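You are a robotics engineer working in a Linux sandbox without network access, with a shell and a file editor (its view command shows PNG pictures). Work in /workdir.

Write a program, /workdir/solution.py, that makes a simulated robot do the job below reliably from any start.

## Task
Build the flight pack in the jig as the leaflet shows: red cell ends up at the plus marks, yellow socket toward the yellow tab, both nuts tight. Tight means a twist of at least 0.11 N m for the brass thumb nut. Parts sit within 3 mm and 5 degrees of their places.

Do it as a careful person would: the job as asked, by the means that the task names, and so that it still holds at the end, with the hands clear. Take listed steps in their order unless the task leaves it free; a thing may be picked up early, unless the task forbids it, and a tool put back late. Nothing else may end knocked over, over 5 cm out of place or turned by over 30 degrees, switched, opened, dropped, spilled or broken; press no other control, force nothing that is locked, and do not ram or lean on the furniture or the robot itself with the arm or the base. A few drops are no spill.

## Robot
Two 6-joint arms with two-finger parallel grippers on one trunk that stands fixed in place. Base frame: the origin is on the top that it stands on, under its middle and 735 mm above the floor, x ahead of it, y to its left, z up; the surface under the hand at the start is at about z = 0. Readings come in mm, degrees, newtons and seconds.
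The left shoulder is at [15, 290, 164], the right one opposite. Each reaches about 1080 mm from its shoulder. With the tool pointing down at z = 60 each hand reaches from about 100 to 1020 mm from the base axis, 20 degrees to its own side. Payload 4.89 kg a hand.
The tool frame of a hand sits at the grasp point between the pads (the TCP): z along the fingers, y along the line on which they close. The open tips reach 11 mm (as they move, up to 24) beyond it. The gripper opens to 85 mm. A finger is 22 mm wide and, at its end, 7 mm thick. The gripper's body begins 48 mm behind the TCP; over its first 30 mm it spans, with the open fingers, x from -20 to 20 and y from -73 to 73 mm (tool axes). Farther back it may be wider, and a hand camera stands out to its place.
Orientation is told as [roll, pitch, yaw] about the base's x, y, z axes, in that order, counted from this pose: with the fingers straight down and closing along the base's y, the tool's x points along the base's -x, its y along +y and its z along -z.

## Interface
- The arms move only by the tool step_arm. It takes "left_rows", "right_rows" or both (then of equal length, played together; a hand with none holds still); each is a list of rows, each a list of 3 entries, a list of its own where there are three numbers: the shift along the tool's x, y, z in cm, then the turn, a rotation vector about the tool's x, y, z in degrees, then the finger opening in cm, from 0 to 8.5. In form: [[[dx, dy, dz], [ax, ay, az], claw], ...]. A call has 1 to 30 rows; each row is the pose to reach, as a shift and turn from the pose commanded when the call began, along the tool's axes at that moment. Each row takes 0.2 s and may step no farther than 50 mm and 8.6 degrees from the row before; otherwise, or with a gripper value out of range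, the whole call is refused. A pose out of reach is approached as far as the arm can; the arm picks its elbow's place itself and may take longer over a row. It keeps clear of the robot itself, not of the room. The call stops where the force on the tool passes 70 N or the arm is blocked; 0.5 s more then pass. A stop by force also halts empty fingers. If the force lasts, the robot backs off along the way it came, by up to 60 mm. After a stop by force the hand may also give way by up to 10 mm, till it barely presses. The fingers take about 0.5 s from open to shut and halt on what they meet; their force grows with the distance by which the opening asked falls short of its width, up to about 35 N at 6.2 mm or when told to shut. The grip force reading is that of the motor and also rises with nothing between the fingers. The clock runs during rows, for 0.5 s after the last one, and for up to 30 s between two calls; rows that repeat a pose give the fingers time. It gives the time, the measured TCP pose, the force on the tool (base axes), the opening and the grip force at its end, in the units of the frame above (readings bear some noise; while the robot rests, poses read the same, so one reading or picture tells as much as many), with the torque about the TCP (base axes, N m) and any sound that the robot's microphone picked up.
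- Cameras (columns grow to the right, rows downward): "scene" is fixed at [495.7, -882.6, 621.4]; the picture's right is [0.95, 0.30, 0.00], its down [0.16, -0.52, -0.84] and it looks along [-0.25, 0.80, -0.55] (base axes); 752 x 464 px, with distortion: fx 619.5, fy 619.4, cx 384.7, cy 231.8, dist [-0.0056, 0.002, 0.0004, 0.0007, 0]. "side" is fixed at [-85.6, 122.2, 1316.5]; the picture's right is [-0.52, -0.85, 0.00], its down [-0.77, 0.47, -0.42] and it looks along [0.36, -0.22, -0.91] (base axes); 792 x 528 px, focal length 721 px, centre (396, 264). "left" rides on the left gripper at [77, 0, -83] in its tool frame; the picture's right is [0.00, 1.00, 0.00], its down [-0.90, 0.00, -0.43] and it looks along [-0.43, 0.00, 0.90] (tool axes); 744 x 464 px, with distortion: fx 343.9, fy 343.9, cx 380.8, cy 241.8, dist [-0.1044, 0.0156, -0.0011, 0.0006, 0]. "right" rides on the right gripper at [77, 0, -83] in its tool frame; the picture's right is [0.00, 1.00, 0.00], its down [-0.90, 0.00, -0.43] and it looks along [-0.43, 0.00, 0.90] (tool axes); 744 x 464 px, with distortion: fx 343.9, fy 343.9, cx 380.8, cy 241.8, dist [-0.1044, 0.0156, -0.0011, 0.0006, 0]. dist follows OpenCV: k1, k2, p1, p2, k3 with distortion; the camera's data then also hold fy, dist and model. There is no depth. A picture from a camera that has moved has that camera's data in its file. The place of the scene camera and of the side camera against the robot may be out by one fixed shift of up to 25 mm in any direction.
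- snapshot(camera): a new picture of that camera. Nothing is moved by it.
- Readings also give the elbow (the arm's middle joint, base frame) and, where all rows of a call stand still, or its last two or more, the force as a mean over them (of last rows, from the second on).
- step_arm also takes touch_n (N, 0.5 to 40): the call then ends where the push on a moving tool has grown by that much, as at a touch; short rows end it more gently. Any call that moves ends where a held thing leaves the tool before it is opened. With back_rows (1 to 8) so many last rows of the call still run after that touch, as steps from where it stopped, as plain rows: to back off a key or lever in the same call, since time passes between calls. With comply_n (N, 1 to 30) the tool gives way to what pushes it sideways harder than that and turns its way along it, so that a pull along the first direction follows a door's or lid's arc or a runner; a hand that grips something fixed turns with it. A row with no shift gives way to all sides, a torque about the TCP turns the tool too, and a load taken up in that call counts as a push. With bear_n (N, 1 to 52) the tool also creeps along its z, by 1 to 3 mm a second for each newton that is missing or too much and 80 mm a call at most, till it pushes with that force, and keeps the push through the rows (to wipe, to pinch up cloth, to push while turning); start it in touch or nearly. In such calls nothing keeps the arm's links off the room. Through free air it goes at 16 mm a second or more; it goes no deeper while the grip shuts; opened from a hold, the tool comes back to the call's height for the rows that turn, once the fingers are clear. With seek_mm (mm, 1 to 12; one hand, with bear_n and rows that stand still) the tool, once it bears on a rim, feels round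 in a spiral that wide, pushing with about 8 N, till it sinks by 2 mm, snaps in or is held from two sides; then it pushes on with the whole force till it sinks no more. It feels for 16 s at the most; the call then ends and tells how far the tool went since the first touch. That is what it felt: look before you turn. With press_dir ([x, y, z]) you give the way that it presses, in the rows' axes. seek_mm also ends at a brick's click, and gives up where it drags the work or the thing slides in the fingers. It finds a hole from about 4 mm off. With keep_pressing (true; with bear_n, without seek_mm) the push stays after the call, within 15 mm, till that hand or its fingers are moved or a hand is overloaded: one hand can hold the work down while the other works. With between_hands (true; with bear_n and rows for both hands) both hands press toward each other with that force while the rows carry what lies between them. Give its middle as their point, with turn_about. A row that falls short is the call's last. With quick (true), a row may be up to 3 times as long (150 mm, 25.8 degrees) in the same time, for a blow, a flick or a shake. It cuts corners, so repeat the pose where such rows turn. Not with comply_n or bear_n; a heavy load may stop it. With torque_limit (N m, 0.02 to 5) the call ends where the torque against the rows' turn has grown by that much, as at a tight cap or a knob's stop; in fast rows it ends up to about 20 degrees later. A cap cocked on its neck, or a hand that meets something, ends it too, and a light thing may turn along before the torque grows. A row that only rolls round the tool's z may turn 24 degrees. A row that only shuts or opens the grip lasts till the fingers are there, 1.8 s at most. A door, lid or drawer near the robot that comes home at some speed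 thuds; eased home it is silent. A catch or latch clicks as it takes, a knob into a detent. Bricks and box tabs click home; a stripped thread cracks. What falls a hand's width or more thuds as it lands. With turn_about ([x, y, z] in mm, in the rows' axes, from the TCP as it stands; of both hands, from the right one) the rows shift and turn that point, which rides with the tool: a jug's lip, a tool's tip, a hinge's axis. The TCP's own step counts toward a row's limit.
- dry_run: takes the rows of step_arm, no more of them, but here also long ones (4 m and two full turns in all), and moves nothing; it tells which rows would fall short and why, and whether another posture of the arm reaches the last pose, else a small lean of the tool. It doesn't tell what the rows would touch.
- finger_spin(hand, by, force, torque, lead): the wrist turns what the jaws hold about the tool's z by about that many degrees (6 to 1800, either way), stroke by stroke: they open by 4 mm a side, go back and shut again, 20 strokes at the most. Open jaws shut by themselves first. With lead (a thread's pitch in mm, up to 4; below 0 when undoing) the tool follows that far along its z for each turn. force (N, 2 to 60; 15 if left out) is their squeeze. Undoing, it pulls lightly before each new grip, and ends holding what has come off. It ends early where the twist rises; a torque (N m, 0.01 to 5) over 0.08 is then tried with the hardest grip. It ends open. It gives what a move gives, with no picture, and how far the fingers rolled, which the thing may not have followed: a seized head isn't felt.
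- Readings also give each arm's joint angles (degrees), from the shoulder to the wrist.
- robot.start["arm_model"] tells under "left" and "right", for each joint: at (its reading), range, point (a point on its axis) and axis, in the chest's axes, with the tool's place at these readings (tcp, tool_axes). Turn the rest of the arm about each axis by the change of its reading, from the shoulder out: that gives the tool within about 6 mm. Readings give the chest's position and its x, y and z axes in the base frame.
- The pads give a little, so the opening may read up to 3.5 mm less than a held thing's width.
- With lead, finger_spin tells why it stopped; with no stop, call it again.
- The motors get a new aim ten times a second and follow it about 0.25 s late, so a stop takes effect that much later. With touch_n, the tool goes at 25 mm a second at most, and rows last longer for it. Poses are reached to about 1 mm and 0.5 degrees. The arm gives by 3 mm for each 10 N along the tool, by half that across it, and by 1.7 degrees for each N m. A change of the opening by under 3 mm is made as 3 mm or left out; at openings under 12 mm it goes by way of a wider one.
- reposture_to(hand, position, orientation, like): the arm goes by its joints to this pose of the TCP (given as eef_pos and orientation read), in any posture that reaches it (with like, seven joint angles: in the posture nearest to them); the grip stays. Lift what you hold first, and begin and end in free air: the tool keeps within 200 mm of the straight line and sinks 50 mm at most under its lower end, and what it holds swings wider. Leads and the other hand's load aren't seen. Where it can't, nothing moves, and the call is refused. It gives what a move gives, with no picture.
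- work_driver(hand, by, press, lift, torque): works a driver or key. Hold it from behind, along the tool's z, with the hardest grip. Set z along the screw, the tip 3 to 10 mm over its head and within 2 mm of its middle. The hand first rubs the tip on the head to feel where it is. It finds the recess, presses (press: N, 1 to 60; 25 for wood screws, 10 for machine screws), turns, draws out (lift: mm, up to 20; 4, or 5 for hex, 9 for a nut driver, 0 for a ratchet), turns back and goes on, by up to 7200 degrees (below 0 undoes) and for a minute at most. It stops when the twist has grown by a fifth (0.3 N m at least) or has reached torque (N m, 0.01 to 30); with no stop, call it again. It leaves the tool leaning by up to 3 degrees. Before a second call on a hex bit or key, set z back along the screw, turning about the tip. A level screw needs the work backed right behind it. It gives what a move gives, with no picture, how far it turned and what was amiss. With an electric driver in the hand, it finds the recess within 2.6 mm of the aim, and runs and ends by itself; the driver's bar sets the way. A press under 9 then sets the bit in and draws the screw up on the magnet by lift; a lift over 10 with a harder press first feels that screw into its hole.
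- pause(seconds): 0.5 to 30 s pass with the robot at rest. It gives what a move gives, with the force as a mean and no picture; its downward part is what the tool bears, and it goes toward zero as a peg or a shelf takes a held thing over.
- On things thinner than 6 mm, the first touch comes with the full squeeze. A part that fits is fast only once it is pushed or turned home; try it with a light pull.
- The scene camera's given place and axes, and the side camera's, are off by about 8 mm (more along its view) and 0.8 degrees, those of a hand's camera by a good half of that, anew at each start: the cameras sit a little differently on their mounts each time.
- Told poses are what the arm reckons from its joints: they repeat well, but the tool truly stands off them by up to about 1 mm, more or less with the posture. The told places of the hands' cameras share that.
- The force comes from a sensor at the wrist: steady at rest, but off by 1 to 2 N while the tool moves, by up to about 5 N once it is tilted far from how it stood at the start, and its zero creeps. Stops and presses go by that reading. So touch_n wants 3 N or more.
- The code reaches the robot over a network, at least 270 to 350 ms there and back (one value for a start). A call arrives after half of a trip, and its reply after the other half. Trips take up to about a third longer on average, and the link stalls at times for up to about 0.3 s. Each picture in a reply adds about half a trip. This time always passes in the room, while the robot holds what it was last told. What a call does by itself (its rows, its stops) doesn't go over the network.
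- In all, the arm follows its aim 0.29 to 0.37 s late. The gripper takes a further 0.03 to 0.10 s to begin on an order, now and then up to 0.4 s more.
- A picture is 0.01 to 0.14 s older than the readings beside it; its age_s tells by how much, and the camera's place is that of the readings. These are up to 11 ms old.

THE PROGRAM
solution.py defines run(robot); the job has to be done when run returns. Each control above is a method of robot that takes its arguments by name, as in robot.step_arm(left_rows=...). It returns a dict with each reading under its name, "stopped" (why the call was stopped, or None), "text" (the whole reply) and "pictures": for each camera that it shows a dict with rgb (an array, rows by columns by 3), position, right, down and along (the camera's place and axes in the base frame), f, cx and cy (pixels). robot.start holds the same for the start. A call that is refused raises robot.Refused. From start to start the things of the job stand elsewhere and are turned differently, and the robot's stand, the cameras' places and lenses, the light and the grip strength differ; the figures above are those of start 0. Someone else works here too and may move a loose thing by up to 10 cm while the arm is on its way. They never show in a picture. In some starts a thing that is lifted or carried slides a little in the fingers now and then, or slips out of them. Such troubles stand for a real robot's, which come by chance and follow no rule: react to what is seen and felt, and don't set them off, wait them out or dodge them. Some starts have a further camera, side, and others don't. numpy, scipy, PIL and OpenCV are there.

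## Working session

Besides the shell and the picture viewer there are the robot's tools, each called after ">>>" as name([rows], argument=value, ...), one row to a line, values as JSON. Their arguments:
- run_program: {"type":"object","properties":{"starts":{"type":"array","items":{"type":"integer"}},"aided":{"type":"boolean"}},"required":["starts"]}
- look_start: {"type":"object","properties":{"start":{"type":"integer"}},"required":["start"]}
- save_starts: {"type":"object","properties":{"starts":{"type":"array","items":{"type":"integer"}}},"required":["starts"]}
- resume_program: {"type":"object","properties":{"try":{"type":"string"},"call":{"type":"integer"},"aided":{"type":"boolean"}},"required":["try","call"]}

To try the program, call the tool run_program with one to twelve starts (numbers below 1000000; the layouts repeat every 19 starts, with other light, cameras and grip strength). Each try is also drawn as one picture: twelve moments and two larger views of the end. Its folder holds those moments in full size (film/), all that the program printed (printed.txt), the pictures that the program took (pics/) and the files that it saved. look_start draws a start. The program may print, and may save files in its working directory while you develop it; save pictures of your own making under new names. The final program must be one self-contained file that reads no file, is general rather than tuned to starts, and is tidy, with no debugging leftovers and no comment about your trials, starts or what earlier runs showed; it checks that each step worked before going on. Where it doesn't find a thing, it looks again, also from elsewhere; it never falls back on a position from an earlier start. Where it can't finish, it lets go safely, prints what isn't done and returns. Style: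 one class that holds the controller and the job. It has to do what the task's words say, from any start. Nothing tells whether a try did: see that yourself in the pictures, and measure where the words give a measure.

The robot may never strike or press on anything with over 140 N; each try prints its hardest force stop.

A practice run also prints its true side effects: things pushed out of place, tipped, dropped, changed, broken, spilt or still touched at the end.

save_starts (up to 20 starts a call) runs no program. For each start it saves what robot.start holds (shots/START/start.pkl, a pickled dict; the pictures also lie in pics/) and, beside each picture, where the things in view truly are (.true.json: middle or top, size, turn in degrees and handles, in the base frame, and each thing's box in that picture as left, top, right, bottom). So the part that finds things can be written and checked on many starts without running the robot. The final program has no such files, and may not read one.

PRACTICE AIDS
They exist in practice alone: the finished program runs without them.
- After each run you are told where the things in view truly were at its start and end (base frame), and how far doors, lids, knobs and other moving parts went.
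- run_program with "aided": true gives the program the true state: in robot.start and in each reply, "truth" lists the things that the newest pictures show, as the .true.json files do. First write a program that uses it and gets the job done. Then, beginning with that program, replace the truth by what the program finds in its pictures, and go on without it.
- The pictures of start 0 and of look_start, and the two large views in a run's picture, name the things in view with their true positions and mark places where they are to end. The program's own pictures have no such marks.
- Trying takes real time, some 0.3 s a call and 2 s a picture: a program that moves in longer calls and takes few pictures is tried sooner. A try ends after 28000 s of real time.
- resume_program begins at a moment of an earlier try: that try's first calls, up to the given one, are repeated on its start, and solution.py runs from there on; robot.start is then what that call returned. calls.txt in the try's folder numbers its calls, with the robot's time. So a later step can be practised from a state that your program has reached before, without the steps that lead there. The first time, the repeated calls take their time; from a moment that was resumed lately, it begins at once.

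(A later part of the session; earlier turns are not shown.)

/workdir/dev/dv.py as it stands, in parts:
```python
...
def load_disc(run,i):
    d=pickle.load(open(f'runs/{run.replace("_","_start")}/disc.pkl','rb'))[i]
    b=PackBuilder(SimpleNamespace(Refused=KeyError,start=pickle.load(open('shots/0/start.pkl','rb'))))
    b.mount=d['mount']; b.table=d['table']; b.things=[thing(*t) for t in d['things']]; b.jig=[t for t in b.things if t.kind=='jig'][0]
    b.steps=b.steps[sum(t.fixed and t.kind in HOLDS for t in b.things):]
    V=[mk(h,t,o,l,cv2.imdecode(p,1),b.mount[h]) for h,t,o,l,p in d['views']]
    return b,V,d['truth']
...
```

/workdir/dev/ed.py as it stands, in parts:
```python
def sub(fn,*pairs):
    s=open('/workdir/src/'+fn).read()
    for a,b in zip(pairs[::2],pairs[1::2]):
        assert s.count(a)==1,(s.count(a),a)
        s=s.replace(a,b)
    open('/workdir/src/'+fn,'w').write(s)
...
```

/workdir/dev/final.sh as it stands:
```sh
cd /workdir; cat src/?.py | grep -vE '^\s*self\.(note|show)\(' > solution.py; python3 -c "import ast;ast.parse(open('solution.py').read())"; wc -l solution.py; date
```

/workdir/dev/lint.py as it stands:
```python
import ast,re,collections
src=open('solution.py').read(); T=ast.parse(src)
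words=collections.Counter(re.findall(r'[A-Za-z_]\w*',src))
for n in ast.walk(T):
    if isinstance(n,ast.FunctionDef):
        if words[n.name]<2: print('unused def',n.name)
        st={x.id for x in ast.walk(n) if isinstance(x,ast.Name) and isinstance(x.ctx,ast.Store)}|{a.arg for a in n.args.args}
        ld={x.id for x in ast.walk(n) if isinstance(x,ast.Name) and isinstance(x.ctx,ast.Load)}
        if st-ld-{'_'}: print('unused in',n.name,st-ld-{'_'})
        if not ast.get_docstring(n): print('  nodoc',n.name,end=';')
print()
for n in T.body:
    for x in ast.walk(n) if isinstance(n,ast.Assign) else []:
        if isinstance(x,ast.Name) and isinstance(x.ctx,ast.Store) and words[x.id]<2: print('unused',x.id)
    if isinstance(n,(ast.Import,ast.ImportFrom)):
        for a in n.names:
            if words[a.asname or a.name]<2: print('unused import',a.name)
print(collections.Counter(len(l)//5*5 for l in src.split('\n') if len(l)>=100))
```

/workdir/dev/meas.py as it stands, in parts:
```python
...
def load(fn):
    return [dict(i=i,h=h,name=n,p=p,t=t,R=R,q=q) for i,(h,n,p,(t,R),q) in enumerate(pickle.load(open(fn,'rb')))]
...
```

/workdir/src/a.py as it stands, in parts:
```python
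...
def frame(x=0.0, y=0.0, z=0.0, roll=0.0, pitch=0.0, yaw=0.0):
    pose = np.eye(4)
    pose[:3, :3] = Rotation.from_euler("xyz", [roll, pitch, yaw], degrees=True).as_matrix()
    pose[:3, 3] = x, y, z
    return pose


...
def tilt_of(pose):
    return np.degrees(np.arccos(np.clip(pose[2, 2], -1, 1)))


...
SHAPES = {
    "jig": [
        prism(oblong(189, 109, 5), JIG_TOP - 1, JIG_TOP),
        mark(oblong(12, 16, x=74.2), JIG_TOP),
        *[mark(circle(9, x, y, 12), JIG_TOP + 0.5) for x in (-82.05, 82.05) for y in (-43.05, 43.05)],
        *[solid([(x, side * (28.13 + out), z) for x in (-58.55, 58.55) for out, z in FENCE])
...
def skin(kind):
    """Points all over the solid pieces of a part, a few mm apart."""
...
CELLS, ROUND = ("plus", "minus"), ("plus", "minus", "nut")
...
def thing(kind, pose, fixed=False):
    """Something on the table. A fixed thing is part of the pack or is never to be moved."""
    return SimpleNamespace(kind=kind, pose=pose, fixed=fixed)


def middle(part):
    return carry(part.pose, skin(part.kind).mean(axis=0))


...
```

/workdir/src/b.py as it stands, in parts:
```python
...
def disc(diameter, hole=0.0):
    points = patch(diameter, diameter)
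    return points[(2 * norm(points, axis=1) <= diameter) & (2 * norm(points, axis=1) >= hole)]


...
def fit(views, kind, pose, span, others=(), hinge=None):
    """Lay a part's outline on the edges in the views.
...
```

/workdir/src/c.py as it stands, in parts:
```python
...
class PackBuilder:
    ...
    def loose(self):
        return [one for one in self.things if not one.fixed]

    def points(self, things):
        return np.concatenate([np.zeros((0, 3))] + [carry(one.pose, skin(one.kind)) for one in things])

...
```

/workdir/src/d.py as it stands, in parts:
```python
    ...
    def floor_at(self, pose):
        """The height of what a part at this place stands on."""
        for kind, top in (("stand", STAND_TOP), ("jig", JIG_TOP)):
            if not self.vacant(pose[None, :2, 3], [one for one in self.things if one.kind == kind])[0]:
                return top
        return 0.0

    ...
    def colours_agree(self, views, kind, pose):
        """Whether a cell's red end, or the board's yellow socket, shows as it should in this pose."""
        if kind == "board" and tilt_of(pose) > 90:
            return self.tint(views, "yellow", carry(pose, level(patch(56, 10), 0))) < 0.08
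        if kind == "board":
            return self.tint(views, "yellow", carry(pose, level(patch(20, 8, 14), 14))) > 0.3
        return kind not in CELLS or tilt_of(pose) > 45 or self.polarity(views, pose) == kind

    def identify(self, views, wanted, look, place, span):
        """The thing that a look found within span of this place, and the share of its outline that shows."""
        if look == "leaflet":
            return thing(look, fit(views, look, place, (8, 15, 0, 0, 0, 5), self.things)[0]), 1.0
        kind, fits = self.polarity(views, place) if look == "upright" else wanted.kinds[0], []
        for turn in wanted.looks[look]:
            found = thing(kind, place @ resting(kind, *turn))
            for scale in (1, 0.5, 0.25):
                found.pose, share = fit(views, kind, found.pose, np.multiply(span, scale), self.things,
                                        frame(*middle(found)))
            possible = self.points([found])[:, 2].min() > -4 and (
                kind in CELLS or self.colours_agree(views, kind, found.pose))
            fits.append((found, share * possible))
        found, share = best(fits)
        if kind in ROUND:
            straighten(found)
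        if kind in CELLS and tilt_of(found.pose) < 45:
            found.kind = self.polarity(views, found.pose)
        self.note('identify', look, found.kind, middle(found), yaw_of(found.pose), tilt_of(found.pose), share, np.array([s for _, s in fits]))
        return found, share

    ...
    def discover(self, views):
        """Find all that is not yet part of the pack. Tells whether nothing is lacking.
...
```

```bash
cd /workdir; cat dev/dv.py; cat dev/ed.py; sed -n 60,156p src/d.py; cat dev/mkres.py; cat dev/resume.py | head -30
```

```text
exec(open('dev/off.py').read())
def load_disc(run,i):
    d=pickle.load(open(f'runs/{run.replace("_","_start")}/disc.pkl','rb'))[i]
    b=PackBuilder(SimpleNamespace(Refused=KeyError,start=pickle.load(open('shots/0/start.pkl','rb'))))
    b.mount=d['mount']; b.table=d['table']; b.things=[thing(*t) for t in d['things']]; b.jig=[t for t in b.things if t.kind=='jig'][0]
    b.steps=b.steps[sum(t.fixed and t.kind in HOLDS for t in b.things):]
    V=[mk(h,t,o,l,cv2.imdecode(p,1),b.mount[h]) for h,t,o,l,p in d['views']]
    return b,V,d['truth']
if __name__=='__main__' and sys.argv[0].endswith('dv.py'):
    b,V,T=load_disc(sys.argv[1],int(sys.argv[2]))
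    ims=[cv2.resize(overlay(v,[(t.kind,t.pose) for t in b.things if t.kind!='trunk']),None,fx=.8,fy=.8,interpolation=cv2.INTER_AREA) for v in V[-9:]]
    mont(ims,3,'v/a.png')
def sub(fn,*pairs):
    s=open('/workdir/src/'+fn).read()
    for a,b in zip(pairs[::2],pairs[1::2]):
        assert s.count(a)==1,(s.count(a),a)
        s=s.replace(a,b)
    open('/workdir/src/'+fn,'w').write(s)
def between(fn,a,b,new):
    s=open('/workdir/src/'+fn).read(); i=s.index(a); j=s.index(b,i+1)
    open('/workdir/src/'+fn,'w').write(s[:i]+new+s[j:])
        return found, share

    def lacking(self, kind):
        """Whether fewer things like this are known than there are."""
        wanted = next(entry for entry in SEARCHES if kind in entry.kinds)
        return sum(one.kind in wanted.kinds for one in self.things) < wanted.total

    def seek(self, views, plan, wanted, look):
        """Candidates for parts that rest in the open."""
        under = "stand" if wanted.kinds == CELLS else None
        free = self.vacant(plan.places, [one for one in self.things if one.kind != under])
        places = search(plan, look, YAWS.get(look, range(0, 360, 6)), free)[:2 * wanted.total + 2]
        self.note('score', look, [round(float(score), 2) for score, _ in places])
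        span = 10 if wanted.kinds[0] in ROUND else 16
        return [self.identify(views, wanted, look, at_height(place, self.floor_at(place)), (span, span, 0, 0, 0, 12))
                for _, place in places]

    def hunt(self, views, wanted, look):
        """Candidates for a part that has fallen on or against something, near where the last was handled."""
        green = [one for one in self.things if wanted.kinds == CELLS and one.kind in (*CELLS, "board")]
        plan = plan_views([without(view, green) for view in views], self.table,
                          [(at - 210, at + 210) for at in middle(self.last_part)[:2]])
        return [self.identify(views, wanted, look, place, (8, 8, 10, 12, 12, 10))
                for place in rummage(plan, look, self.points(self.things))[:6]]

    def sighting(self, views, kind, step, others):
        """The pose of a part at or just above a step's seat, and the share of its outline that shows."""
        pose, share = best(fit(views, kind, frame(z=z) @ self.seat(step), (2, 2, 5, 1, 1, 1), others)
                           for z in {0, step.rest})
        return thing(kind, pose), share * (tilt_of(pose) < 3 and self.colours_agree(views, kind, pose))

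    def check_seats(self, views, wanted):
        """Candidates for a part that has fallen into a free seat."""
        return [self.sighting(views, self.polarity(views, self.seat(step)) if step.kind in CELLS else step.kind,
                              step, self.things) for step in self.steps if step.kind in wanted.kinds]

    def admit(self, candidates, least):
        """Note the clearest of the candidates, as long as they are lacking and have room."""
        for found, share in sorted(candidates, key=lambda entry: -entry[1]):
            hollow = ("stand", "carrier") if found.kind in CELLS else ("stand",)
            solids = [one for one in self.things if one.kind not in hollow and found.kind != "cover"]
            if share > least and self.lacking(found.kind) and all(overlap(found, one) < 0.15 for one in solids):
                found.fixed = found.kind not in HOLDS
                self.things.append(found)

    def discover(self, views):
        """Find all that is not yet part of the pack. Tells whether nothing is lacking.

        The part that was handled last may lie anyhow, so it takes more to be sure of its kind.
        """
        self.things = [one for one in self.things if one.fixed]
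        plan = plan_views(views, self.table, TABLE)
        for wanted in SEARCHES:
            kind, candidates = wanted.kinds[0], []
            least = wanted.sure if self.last_part.kind in wanted.kinds else 0.5
            for look in wanted.looks:
                if self.lacking(kind):
                    candidates += self.seek(views, plan, wanted, look)
                    self.admit(candidates, least)
            if self.lacking(kind):
                self.admit(self.check_seats(views, wanted), 0.54)
            for look in wanted.looks:
                if self.lacking(kind) and kind in HOLDS:
                    candidates += self.hunt(views, wanted, look)
                    self.admit(candidates, least)
            self.admit(candidates, 0.5)
        self.note('discovered', views)
        return not any(self.lacking(wanted.kinds[0]) for wanted in SEARCHES)

    def look_round(self, offset):
        return [view for hand in SIDE for view in self.sweep(hand, offset)]

    def take_stock(self, views, offsets):
        """Find the parts in these views, and look from further places while one is lacking."""
        for offset in offsets:
            if self.discover(views):
                return
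            views = views + self.look_round(offset)
        self.discover(views)

    def survey(self):
        """Find the jig, calibrate both cameras on it and find the parts."""
        for hand in SIDE:
            self.rise(hand, max(0, 350 - self.aim[hand][2, 3]))
        views = []
        for offset in SWEEP_OFFSETS:
            views += self.look_round(offset)
            self.jig = self.find_jig(views)
            if self.jig:
                break
        else:
            raise RuntimeError("the jig is not in sight")
        views = [view for hand in ("right", "left")
                 for view in self.calibrate(hand, [view for view in views if view.hand == hand])]
        self.things.append(self.jig)
        self.last_part, self.last_hand = self.jig, "left"
        self.take_stock(views, SWEEP_OFFSETS[1:])
# usage: mkres.py run disc  -> dev/resume.py with that state built in
import sys,pickle,base64,glob
r,i=sys.argv[1],int(sys.argv[2]); d=pickle.load(open(f'runs/{r.replace("_","_start")}/disc.pkl','rb'))[i]
am=pickle.load(open('shots/0/start.pkl','rb'))['arm_model']
st=dict(mount={k:v.tolist() for k,v in d['mount'].items()},table={k:v.tolist() for k,v in d['table'].items()},things=[(k,p.tolist(),f) for k,p,f in d['things']],am={h:{'point':[list(map(float,am[h]['point'][0]))]} for h in('left','right')})
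open('dev/resume.py','w').write(f'''ST={st!r}
def run(robot):
    r=Counted(robot); r.start=dict(robot.start,arm_model=ST['am']); b=r.b=PackBuilder(r)
    b.mount={{k:np.array(v) for k,v in ST['mount'].items()}}; b.table={{k:np.array(v,np.float32) for k,v in ST['table'].items()}}
    b.things=[thing(k,np.array(p),f) for k,p,f in ST['things']]; b.jig=[t for t in b.things if t.kind=='jig'][0]
    b.steps=b.steps[sum(t.fixed and t.kind in HOLDS for t in b.things):]; b.last_part=b.jig; b.last_hand='left'
    try:
        for _ in range({sys.argv[3] if len(sys.argv)>3 else 1}): b.persist()
        print('step done')
    except Exception: traceback.print_exc()
    _save()
''')
ST={'mount': {'left': [[0.005667848535896585, -0.9011914885844478, -0.4333840979961333, 76.64945882555341], [0.9999812496811645, 0.004103020382697882, 0.004545933329494683, 1.1299730322270445], [-0.00231857263659772, -0.4334017375676834, 0.9011978462547735, -88.81924489846375], [0.0, 0.0, 0.0, 1.0]], 'right': [[0.005652122300784936, -0.9025213959397628, -0.4306079230395547, 74.3958572444392], [0.9999591586188302, 0.008137979208344758, -0.0039312070316572635, 1.4076141093938792], [0.007052276782583917, -0.43056811675430245, 0.9025305325731842, -80.30592197141418], [0.0, 0.0, 0.0, 1.0]]}, 'table': {'left': [156.47256469726562, 161.76589965820312, 144.38418579101562], 'right': [162.82139587402344, 153.50010681152344, 127.84928894042969]}, 'things': [('trunk', [[1.0, 0.0, 0.0, 0.0], [0.0, 1.0, 0.0, 0.0], [0.0, 0.0, 1.0, 0.0], [0.0, 0.0, 0.0, 1.0]], True), ('jig', [[-0.0007852026070604554, 0.9999996917283855, 3.2628722623312013e-10, 380.35361732385627], [-0.9999996917283858, -0.000785202607060455, -1.1788284894889572e-10, -150.0492309679678], [-1.1762661102827042e-10, -3.263796875683523e-10, 0.9999999999999994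, -7.407022064297169e-08], [0.0, 0.0, 0.0, 1.0]], True), ('leaflet', [[0.9999998886981281, -0.00047180899932852157, -5.982124661620321e-13, 624.554367461324], [0.0004718089993285263, 0.999999888698128, 1.0051647849471875e-10, -91.71417642241101], [5.507878204452324e-13, -1.0051674954907148e-10, 0.9999999999999999, 1.1001990833347265e-09], [0.0, 0.0, 0.0, 1.0]], True), ('stand', [[-0.000465917767560753, -0.9999998914603111, 8.873838257841018e-12, 370.1600608354955], [0.9999998914603111, -0.0004659177675607533, 2.002986920640378e-10, 84.73207806788498], [-2.0029453584476914e-10, 8.967160014129181e-12, 0.9999999999999999, 8.831854715457055e-09], [0.0, 0.0, 0.0, 1.0]], True), ('carrier', [[0.0009105896508028142, 0.9999995854131576, 7.274669380925636e-10, 380.6797630217391], [-0.999999585413158, 0.0009105896508028142, -1.0406513115516036e-10, -150.0479852937143], [-1.0472751187625419e-10, -7.27371875862904e-10, 0.9999999999999992, 11.999999928786359], [0.0, 0.0, 0.0, 1.0]], True), ('plus', [[-0.0004624979681113926, 0.999999893047809, 2.8777623035400205e-10, 392.2057528635586], [-0.9999998930478092, -0.00046249796811139246, -1.0173308579246849e-10, -150.2623352735433], [-1.0159997899008249e-10, -2.8782325092117226e-10, 0.9999999999999998, 16.999999976473845], [0.0, 0.0, 0.0, 1.0]], True), ('plus', [[-0.0025026983299729307, 0.9999968682456304, 4.405109156281464e-10, 368.7255762668228], [-0.9999968682456305, -0.002502698329972932, -1.2167066757334123e-10, -127.41625938238528], [-1.2056782059781898e-10, -4.4081404103270383e-10, 0.9999999999999996, 16.999999984220338], [0.0, 0.0, 0.0, 1.0]], True), ('minus', [[-0.001981554071853923, 0.9999980367198028, 1.8423783808147389e-10, 391.73625331785274], [-0.9999980367198027, -0.001981554071853923, -7.210655521371689e-10, -127.46511052107681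], [-7.206990592452095e-10, -1.8566630675188564e-10, 0.9999999999999996, 16.999999963106866], [0.0, 0.0, 0.0, 1.0]], True), ('minus', [[0.000100917342521571, 0.9999999949078447, 6.399103011998983e-10, 392.58113779189864], [-0.999999994907845, 0.00010091734252157192, -3.3139982878481433e-10, -173.51994765448143], [-3.3146440514432414e-10, -6.398768539513427e-10, 0.9999999999999994, 16.999999915576726], [0.0, 0.0, 0.0, 1.0]], True), ('minus', [[-0.0008270461111939246, 0.9999996579973065, 2.7830494584767646e-10, 368.8060051455741], [-0.9999996579973066, -0.0008270461111939248, -3.5984258369804755e-10, -149.8961382442233], [-3.596122896077253e-10, -2.786024570761249e-10, 0.9999999999999999, 16.99999992890632], [0.0, 0.0, 0.0, 1.0]], True), ('plus', [[-0.00022384966653542313, 0.9999999749456631, 5.886895757992739e-10, 369.0685034580861], [-0.9999999749456631, -0.0002238496665354234, -1.2333579655597992e-10, -173.31262446785354], [-1.2320401550064773e-10, -5.887171697269781e-10, 0.9999999999999997, 16.999999964515844], [0.0, 0.0, 0.0, 1.0]], True), ('board', [[0.0009105896508028142, 0.9999995854131576, 7.274669380925636e-10, 380.67976307629914], [-0.999999585413158, 0.0009105896508028142, -1.0406513115516036e-10, -150.0479853015192], [-1.0472751187625419e-10, -7.27371875862904e-10, 0.9999999999999992, 86.99999992878631], [0.0, 0.0, 0.0, 1.0]], True), ('cover', [[0.04221593098717772, 1.884073777060811e-11, 0.9991085102084191, 81.98229586330437], [0.999108510208419, -6.073782372213808e-11, -0.042215930987177706, 50.00177720508098], [5.98882972868554e-11, 0.9999999999999997, -2.1388045219784815e-11, 27.5000000070346], [0.0, 0.0, 0.0, 1.0]], False), ('nut', [[-0.9103294682457523, -0.41388435491499986, 0.0, 262.32979942299283], [0.41388435491499986, -0.9103294682457523, 0.0, -136.2596651810646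], [0.0, 0.0, 1.0, 3.962171035709616e-09], [0.0, 0.0, 0.0, 1.0]], False), ('nut', [[-0.9909554484301277, 0.13419127850439563, 0.0, 285.83924067565925], [-0.13419127850439563, -0.9909554484301277, 0.0, -96.91498121974264], [0.0, 0.0, 1.0, 9.43900246852536e-09], [0.0, 0.0, 0.0, 1.0]], False)], 'am': {'left': {'point': [[60.0, 420.0, 0.0]]}, 'right': {'point': [[60.0, -420.0, 0.0]]}}}
def run(robot):
    r=Counted(robot); r.start=dict(robot.start,arm_model=ST['am']); b=r.b=PackBuilder(r)
    b.mount={k:np.array(v) for k,v in ST['mount'].items()}; b.table={k:np.array(v,np.float32) for k,v in ST['table'].items()}
    b.things=[thing(k,np.array(p),f) for k,p,f in ST['things']]; b.jig=[t for t in b.things if t.kind=='jig'][0]
    b.steps=b.steps[sum(t.fixed and t.kind in HOLDS for t in b.things):]; b.last_part=b.jig; b.last_hand='left'
    try:
        for _ in range(1): b.persist()
        print('step done')
    except Exception: traceback.print_exc()
    _save()
```

```bash
cd /workdir; cp -r src src_036; cat > dev/t15.py <<'EOF'
exec(open('dev/dv.py').read())
# shares at the places where parts stood at the first survey: still there / gone
import os
for run in sys.argv[1:]:
    D=pickle.load(open(f'runs/{run.replace("_","_start")}/disc.pkl','rb'))
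    full=[i for i,d in enumerate(D) if sum(not t[2] for t in d['things'])==11]
    if not full: continue
    first=[thing(*t) for t in D[full[0]]['things'] if not t[2]]
    for i in range(full[0]+1,len(D)):
        b,V,T=load_disc(run,i); now=b.loose(); b.things=[t for t in b.things if t.fixed]
        there,gone=[],[]
        for p in first:
            pose,share=fit(V,p.kind,p.pose,(3,3,0,0,0,2),b.things)
            share*=b.colours_agree(V,p.kind,pose)
            (there if any(t.kind[:1]==p.kind[:1] and norm(middle(t)-middle(p))<6 for t in now) else gone).append(f'{p.kind}:{share:.2f}')
        print(run,i,len(V),'THERE',' '.join(there),'| GONE',' '.join(gone),flush=True)
EOF
timeout 550 python3 dev/t15.py 036_3001 036_3002 036_3003 036_3004 036_3006 036_3007 036_3008 036_3009 036_3010 034_1037 034_2003 034_1034
```

```text
036_3001 1 13 THERE nut:0.87 nut:0.85 | GONE carrier:0.00 cover:0.11 board:0.00 plus:0.00 plus:0.00 plus:0.00 minus:0.26 minus:0.21 minus:0.18
036_3002 1 13 THERE cover:0.69 board:0.87 plus:0.90 plus:0.87 plus:0.78 minus:0.80 minus:0.76 minus:0.70 nut:0.86 nut:0.91 | GONE carrier:0.04
036_3002 2 8 THERE cover:0.62 board:0.91 plus:0.87 plus:0.83 plus:0.88 minus:0.83 minus:0.80 minus:0.76 nut:0.90 nut:0.83 | GONE carrier:0.00
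036_3002 3 13 THERE cover:0.54 board:0.88 plus:0.91 plus:0.80 plus:0.81 minus:0.75 minus:0.82 minus:0.76 nut:0.76 nut:0.79 | GONE carrier:0.00
036_3003 1 8 THERE nut:0.89 nut:0.73 | GONE carrier:0.00 cover:0.11 board:0.00 minus:0.21 plus:0.00 plus:0.00 minus:0.15 minus:0.39 minus:0.05
036_3003 2 13 THERE nut:0.75 nut:0.66 | GONE carrier:0.00 cover:0.03 board:0.00 minus:0.25 plus:0.00 plus:0.00 minus:0.19 minus:0.40 minus:0.03
036_3003 3 13 THERE nut:0.69 nut:0.72 | GONE carrier:0.00 cover:0.06 board:0.00 minus:0.27 plus:0.00 plus:0.00 minus:0.14 minus:0.39 minus:0.04
036_3003 4 13 THERE  | GONE carrier:0.00 cover:0.00 board:0.00 minus:0.22 plus:0.00 plus:0.00 minus:0.17 minus:0.25 minus:0.03 nut:0.00 nut:0.71
036_3003 5 13 THERE  | GONE carrier:0.00 cover:0.00 board:0.00 minus:0.17 plus:0.00 plus:0.00 minus:0.18 minus:0.17 minus:0.03 nut:0.00 nut:0.71
036_3003 6 13 THERE nut:0.72 | GONE carrier:0.00 cover:0.00 board:0.00 minus:0.21 plus:0.00 plus:0.00 minus:0.20 minus:0.20 minus:0.05 nut:0.00
036_3004 1 13 THERE cover:0.92 board:0.89 minus:0.81 nut:0.91 nut:0.89 | GONE carrier:0.01 plus:0.00 plus:0.00 minus:0.13 plus:0.00 minus:0.27
036_3007 1 13 THERE cover:0.91 board:0.87 plus:0.85 plus:0.83 minus:0.81 plus:0.82 minus:0.77 minus:0.75 nut:0.88 nut:0.82 | GONE carrier:0.00
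036_3007 2 13 THERE cover:0.89 board:0.88 plus:0.82 plus:0.82 minus:0.75 plus:0.73 minus:0.72 minus:0.70 nut:0.93 nut:0.83 | GONE carrier:0.00
036_3007 3 13 THERE cover:0.89 board:0.77 minus:0.69 plus:0.65 minus:0.64 minus:0.75 nut:0.72 nut:0.78 | GONE carrier:0.00 plus:0.00 plus:0.00
036_3007 4 11 THERE cover:0.84 board:0.37 minus:0.72 minus:0.72 minus:0.70 nut:0.88 nut:0.82 | GONE carrier:0.00 plus:0.00 plus:0.00 plus:0.00
036_3007 5 8 THERE nut:0.85 nut:0.87 | GONE carrier:0.00 cover:0.00 board:0.00 plus:0.00 plus:0.00 minus:0.32 plus:0.00 minus:0.17 minus:0.26
036_3007 6 13 THERE nut:0.92 nut:0.88 | GONE carrier:0.00 cover:0.00 board:0.00 plus:0.00 plus:0.00 minus:0.28 plus:0.00 minus:0.22 minus:0.28
036_3007 7 13 THERE nut:0.92 nut:0.85 | GONE carrier:0.00 cover:0.01 board:0.00 plus:0.00 plus:0.00 minus:0.34 plus:0.00 minus:0.19 minus:0.27
036_3008 1 13 THERE nut:0.87 nut:0.85 | GONE carrier:0.00 cover:0.02 board:0.00 plus:0.00 plus:0.00 plus:0.00 minus:0.16 minus:0.19 minus:0.16
036_3010 1 8 THERE nut:0.88 nut:0.89 | GONE carrier:0.00 cover:0.06 board:0.00 plus:0.00 plus:0.00 plus:0.00 minus:0.23 minus:0.22 minus:0.32
036_3010 2 13 THERE nut:0.85 nut:0.85 | GONE carrier:0.01 cover:0.00 board:0.00 plus:0.00 plus:0.00 plus:0.00 minus:0.21 minus:0.15 minus:0.25
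036_3010 3 8 THERE nut:0.94 nut:0.90 | GONE carrier:0.00 cover:0.00 board:0.00 plus:0.00 plus:0.00 plus:0.00 minus:0.20 minus:0.14 minus:0.26
034_1037 1 13 THERE cover:0.84 board:0.81 minus:0.76 minus:0.82 minus:0.84 nut:0.85 nut:0.86 | GONE carrier:0.03 plus:0.00 minus:0.23 minus:0.15
034_1037 2 13 THERE cover:0.77 nut:0.83 nut:0.79 | GONE carrier:0.02 board:0.00 plus:0.00 minus:0.19 minus:0.13 minus:0.16 minus:0.03 minus:0.03
034_2003 1 8 THERE cover:0.81 nut:0.76 nut:0.79 | GONE carrier:0.00 board:0.00 plus:0.00 plus:0.00 plus:0.00 minus:0.20 minus:0.21 minus:0.22
```

```bash
cd /workdir; awk '$1>=485 && $1<=553' runs/036_start3003/log.txt | grep -E "identify|score|discovered" | cut -c1-200
```

```text
485 1262s score nut [0.69]
485 1262s identify nut nut [261.93 -87.81   9.12] -103.4 0.0 0.71 [0.71 0.52 0.42 0.45 0.45 0.42 0.43]
485 1262s identify nut nut [262.04 -87.79  10.4 ] 29.35 0.0 0.7 [0.7  0.58 0.44 0.41 0.49 0.45 0.45]
485 1262s identify nut nut [ 328.69 -109.54   93.72] -88.72 83.98 0.74 [0.66 0.   0.   0.53 0.74 0.45 0.  ]
485 1262s identify nut nut [330.02 -56.91 108.11] 179.35 0.0 0.77 [0.77 0.35 0.35 0.33 0.43 0.35 0.39]
485 1262s identify nut nut [ 376.09 -131.32    4.92] -179.56 88.64 0.85 [0.19 0.85 0.2  0.13 0.3  0.14 0.18]
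485 1262s identify nut nut [284.89 -57.02   8.46] -178.36 88.32 0.68 [0.22 0.68 0.26 0.17 0.39 0.18 0.28]
485 1262s identify nut nut [ 284.92 -161.99   11.  ] 179.36 88.88 0.42 [0.11 0.42 0.24 0.16 0.38 0.2  0.21]
485 1262s discovered 4 nut(385,-131,-180,tilt89)
519 1359s score nut [0.59]
519 1359s identify nut nut [261.49 -87.65   9.12] 103.46 0.0 0.7 [0.7  0.48 0.41 0.4  0.45 0.38 0.45]
519 1359s identify nut nut [ 329.39 -118.63   90.83] -167.63 0.0 0.73 [0.73 0.   0.38 0.   0.56 0.43 0.43]
519 1359s identify nut nut [330.09 -56.56 107.61] 176.3 0.0 0.78 [0.78 0.39 0.35 0.36 0.42 0.44 0.39]
519 1359s identify nut nut [261.54 -87.74  10.07] 110.27 0.0 0.7 [0.7  0.6  0.4  0.39 0.51 0.46 0.49]
519 1359s identify nut nut [ 376.66 -122.41    8.16] 89.85 89.8 0.44 [0.11 0.   0.21 0.11 0.44 0.12 0.23]
519 1359s identify nut nut [285.29 -57.59   8.94] -0.23 87.71 0.87 [0.25 0.87 0.36 0.2  0.37 0.18 0.26]
519 1359s identify nut nut [ 285.27 -144.09    8.8 ] 0.12 87.06 0.8 [0.18 0.8  0.32 0.29 0.   0.18 0.36]
519 1359s discovered 5 nut(276,-58,-0,z9,tilt88)
553 1457s score nut [0.55]
553 1457s identify nut nut [261.25 -87.53   9.12] 76.34 0.0 0.74 [0.74 0.54 0.37 0.4  0.44 0.44 0.4 ]
553 1457s discovered 6 nut(261,-88,76)
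```

```bash
cd /workdir; cat > /tmp/e.py <<'EOF'
exec(open('dev/ed.py').read())
sub('d.py','''            possible = self.points([found])[:, 2].min() > -4 and (
                kind in CELLS or self.colours_agree(views, kind, found.pose))
''','''            centre = frame(*middle(found))
            sunk = self.points([found])[:, 2].min() < -4 or centre[2, 3] < self.floor_at(centre)
            possible = not sunk and (kind in CELLS or self.colours_agree(views, kind, found.pose))
''')
EOF
python3 /tmp/e.py; cat > dev/t16.py <<'EOF'
exec(open('dev/dv.py').read())
for a in sys.argv[1:]:
    run,i,k,x,y=a.split(':'); b,V,T=load_disc(run,int(i)); old=b.loose(); t0=time.time()
    b.things=[t for t in b.things if t.kind not in ()]; b.last_part=thing(k,frame(float(x),float(y)))
    b.discover(V); f=lambda L:' '.join(f"{t.kind}({middle(t)[0]:.0f},{middle(t)[1]:.0f},{middle(t)[2]:.0f},t{tilt_of(t.pose):.0f})" for t in L)
    print(a,round(time.time()-t0),'\n  old',f(old),'\n  new',f(b.loose()),flush=True)
EOF
python3 dev/t16.py 036_3003:4:nut:261:-88 036_3003:5:nut:261:-88 036_3003:1:cover:400:-350 036_3007:4:board:330:-100 036_3004:1:minus:330:-100 036_3002:1:carrier:330:-100
python3 - <<'EOF'
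exec(open('/workdir/dev/off.py').read().replace("'dev'","'/workdir/dev'"))
for k in SHAPES: print(k, skin(k).mean(axis=0))
EOF
```

```text
036_3003:4:nut:261:-88 32 
  old nut(376,-131,5,t89) 
  new nut(262,-88,9,t0)
036_3003:5:nut:261:-88 32 
  old nut(285,-58,9,t88) 
  new nut(262,-88,9,t0)
036_3003:1:cover:400:-350 107 
  old cover(431,-382,37,t180) nut(189,-36,9,t0) nut(262,-88,9,t0) 
  new cover(432,-383,35,t179) nut(189,-36,9,t0) nut(262,-88,9,t0)
036_3007:4:board:330:-100 23 
  old cover(282,-183,38,t0) board(433,-154,2,t0) minus(294,249,38,t0) minus(234,248,38,t0) minus(232,300,38,t0) minus(482,-136,11,t90) nut(194,107,9,t0) nut(315,60,9,t0) 
  new cover(282,-183,38,t0) board(433,-154,2,t0) minus(294,249,38,t0) minus(234,248,38,t0) minus(232,300,38,t0) minus(482,-136,11,t90) nut(194,107,9,t0) nut(315,60,9,t0)
036_3004:1:minus:330:-100 20 
  old cover(548,-292,38,t0) board(227,-222,2,t0) minus(208,241,38,t0) minus(398,218,33,t0) nut(276,36,9,t0) nut(320,-49,9,t0) 
  new cover(548,-292,38,t0) board(227,-222,2,t0) minus(398,218,33,t0) minus(208,241,38,t0) nut(276,36,9,t0) nut(319,-49,9,t0)
036_3002:1:carrier:330:-100 36 
  old carrier(372,-246,26,t100) cover(433,-351,38,t0) board(150,-167,2,t0) plus(419,199,36,t0) plus(345,160,41,t0) plus(151,109,36,t0) minus(350,84,38,t0) minus(290,84,38,t0) minus(290,135,38,t0) nut(205,-83,9,t0) nut(92,-59,9,t0) 
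  new carrier(372,-246,26,t100) cover(433,-351,38,t0) board(150,-167,2,t0) plus(419,199,36,t0) plus(345,160,41,t0) plus(151,109,36,t0) minus(350,84,38,t0) minus(290,84,38,t0) minus(290,135,38,t0) nut(205,-83,9,t0) nut(92,-59,9,t0)
jig [-0.75 -0.48 13.28]
carrier [ 1.3  -0.02 17.13]
plus [-0.09  0.04 36.16]
minus [-0.17 -0.09 33.97]
board [ 1.25 -0.26  2.05]
cover [-0.03 -0.07 37.66]
nut [0.02 0.03 9.12]
stand [0.03 0.06 7.12]
leaflet [126.16   0.65 102.56]
trunk [-0.02  0.   64.4 ]
```

```bash
cd /workdir; sh dev/final.sh; python3 dev/lint.py | tail -2; awk 'length>120' solution.py | wc -l; grep -nE "open\(|pickle|truth|note\(|show\(|TODO|debug" solution.py; python3 -c "import solution"; cp solution.py final_v1.py
```

```text
1606 solution.py
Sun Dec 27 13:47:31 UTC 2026
  nodoc way_is_free;  nodoc plan_step;  nodoc let_go;  nodoc build;  nodoc misfit;  nodoc cost;  nodoc is_handy;  nodoc goal;
Counter({100: 53, 105: 37, 110: 19, 115: 3})
0
```

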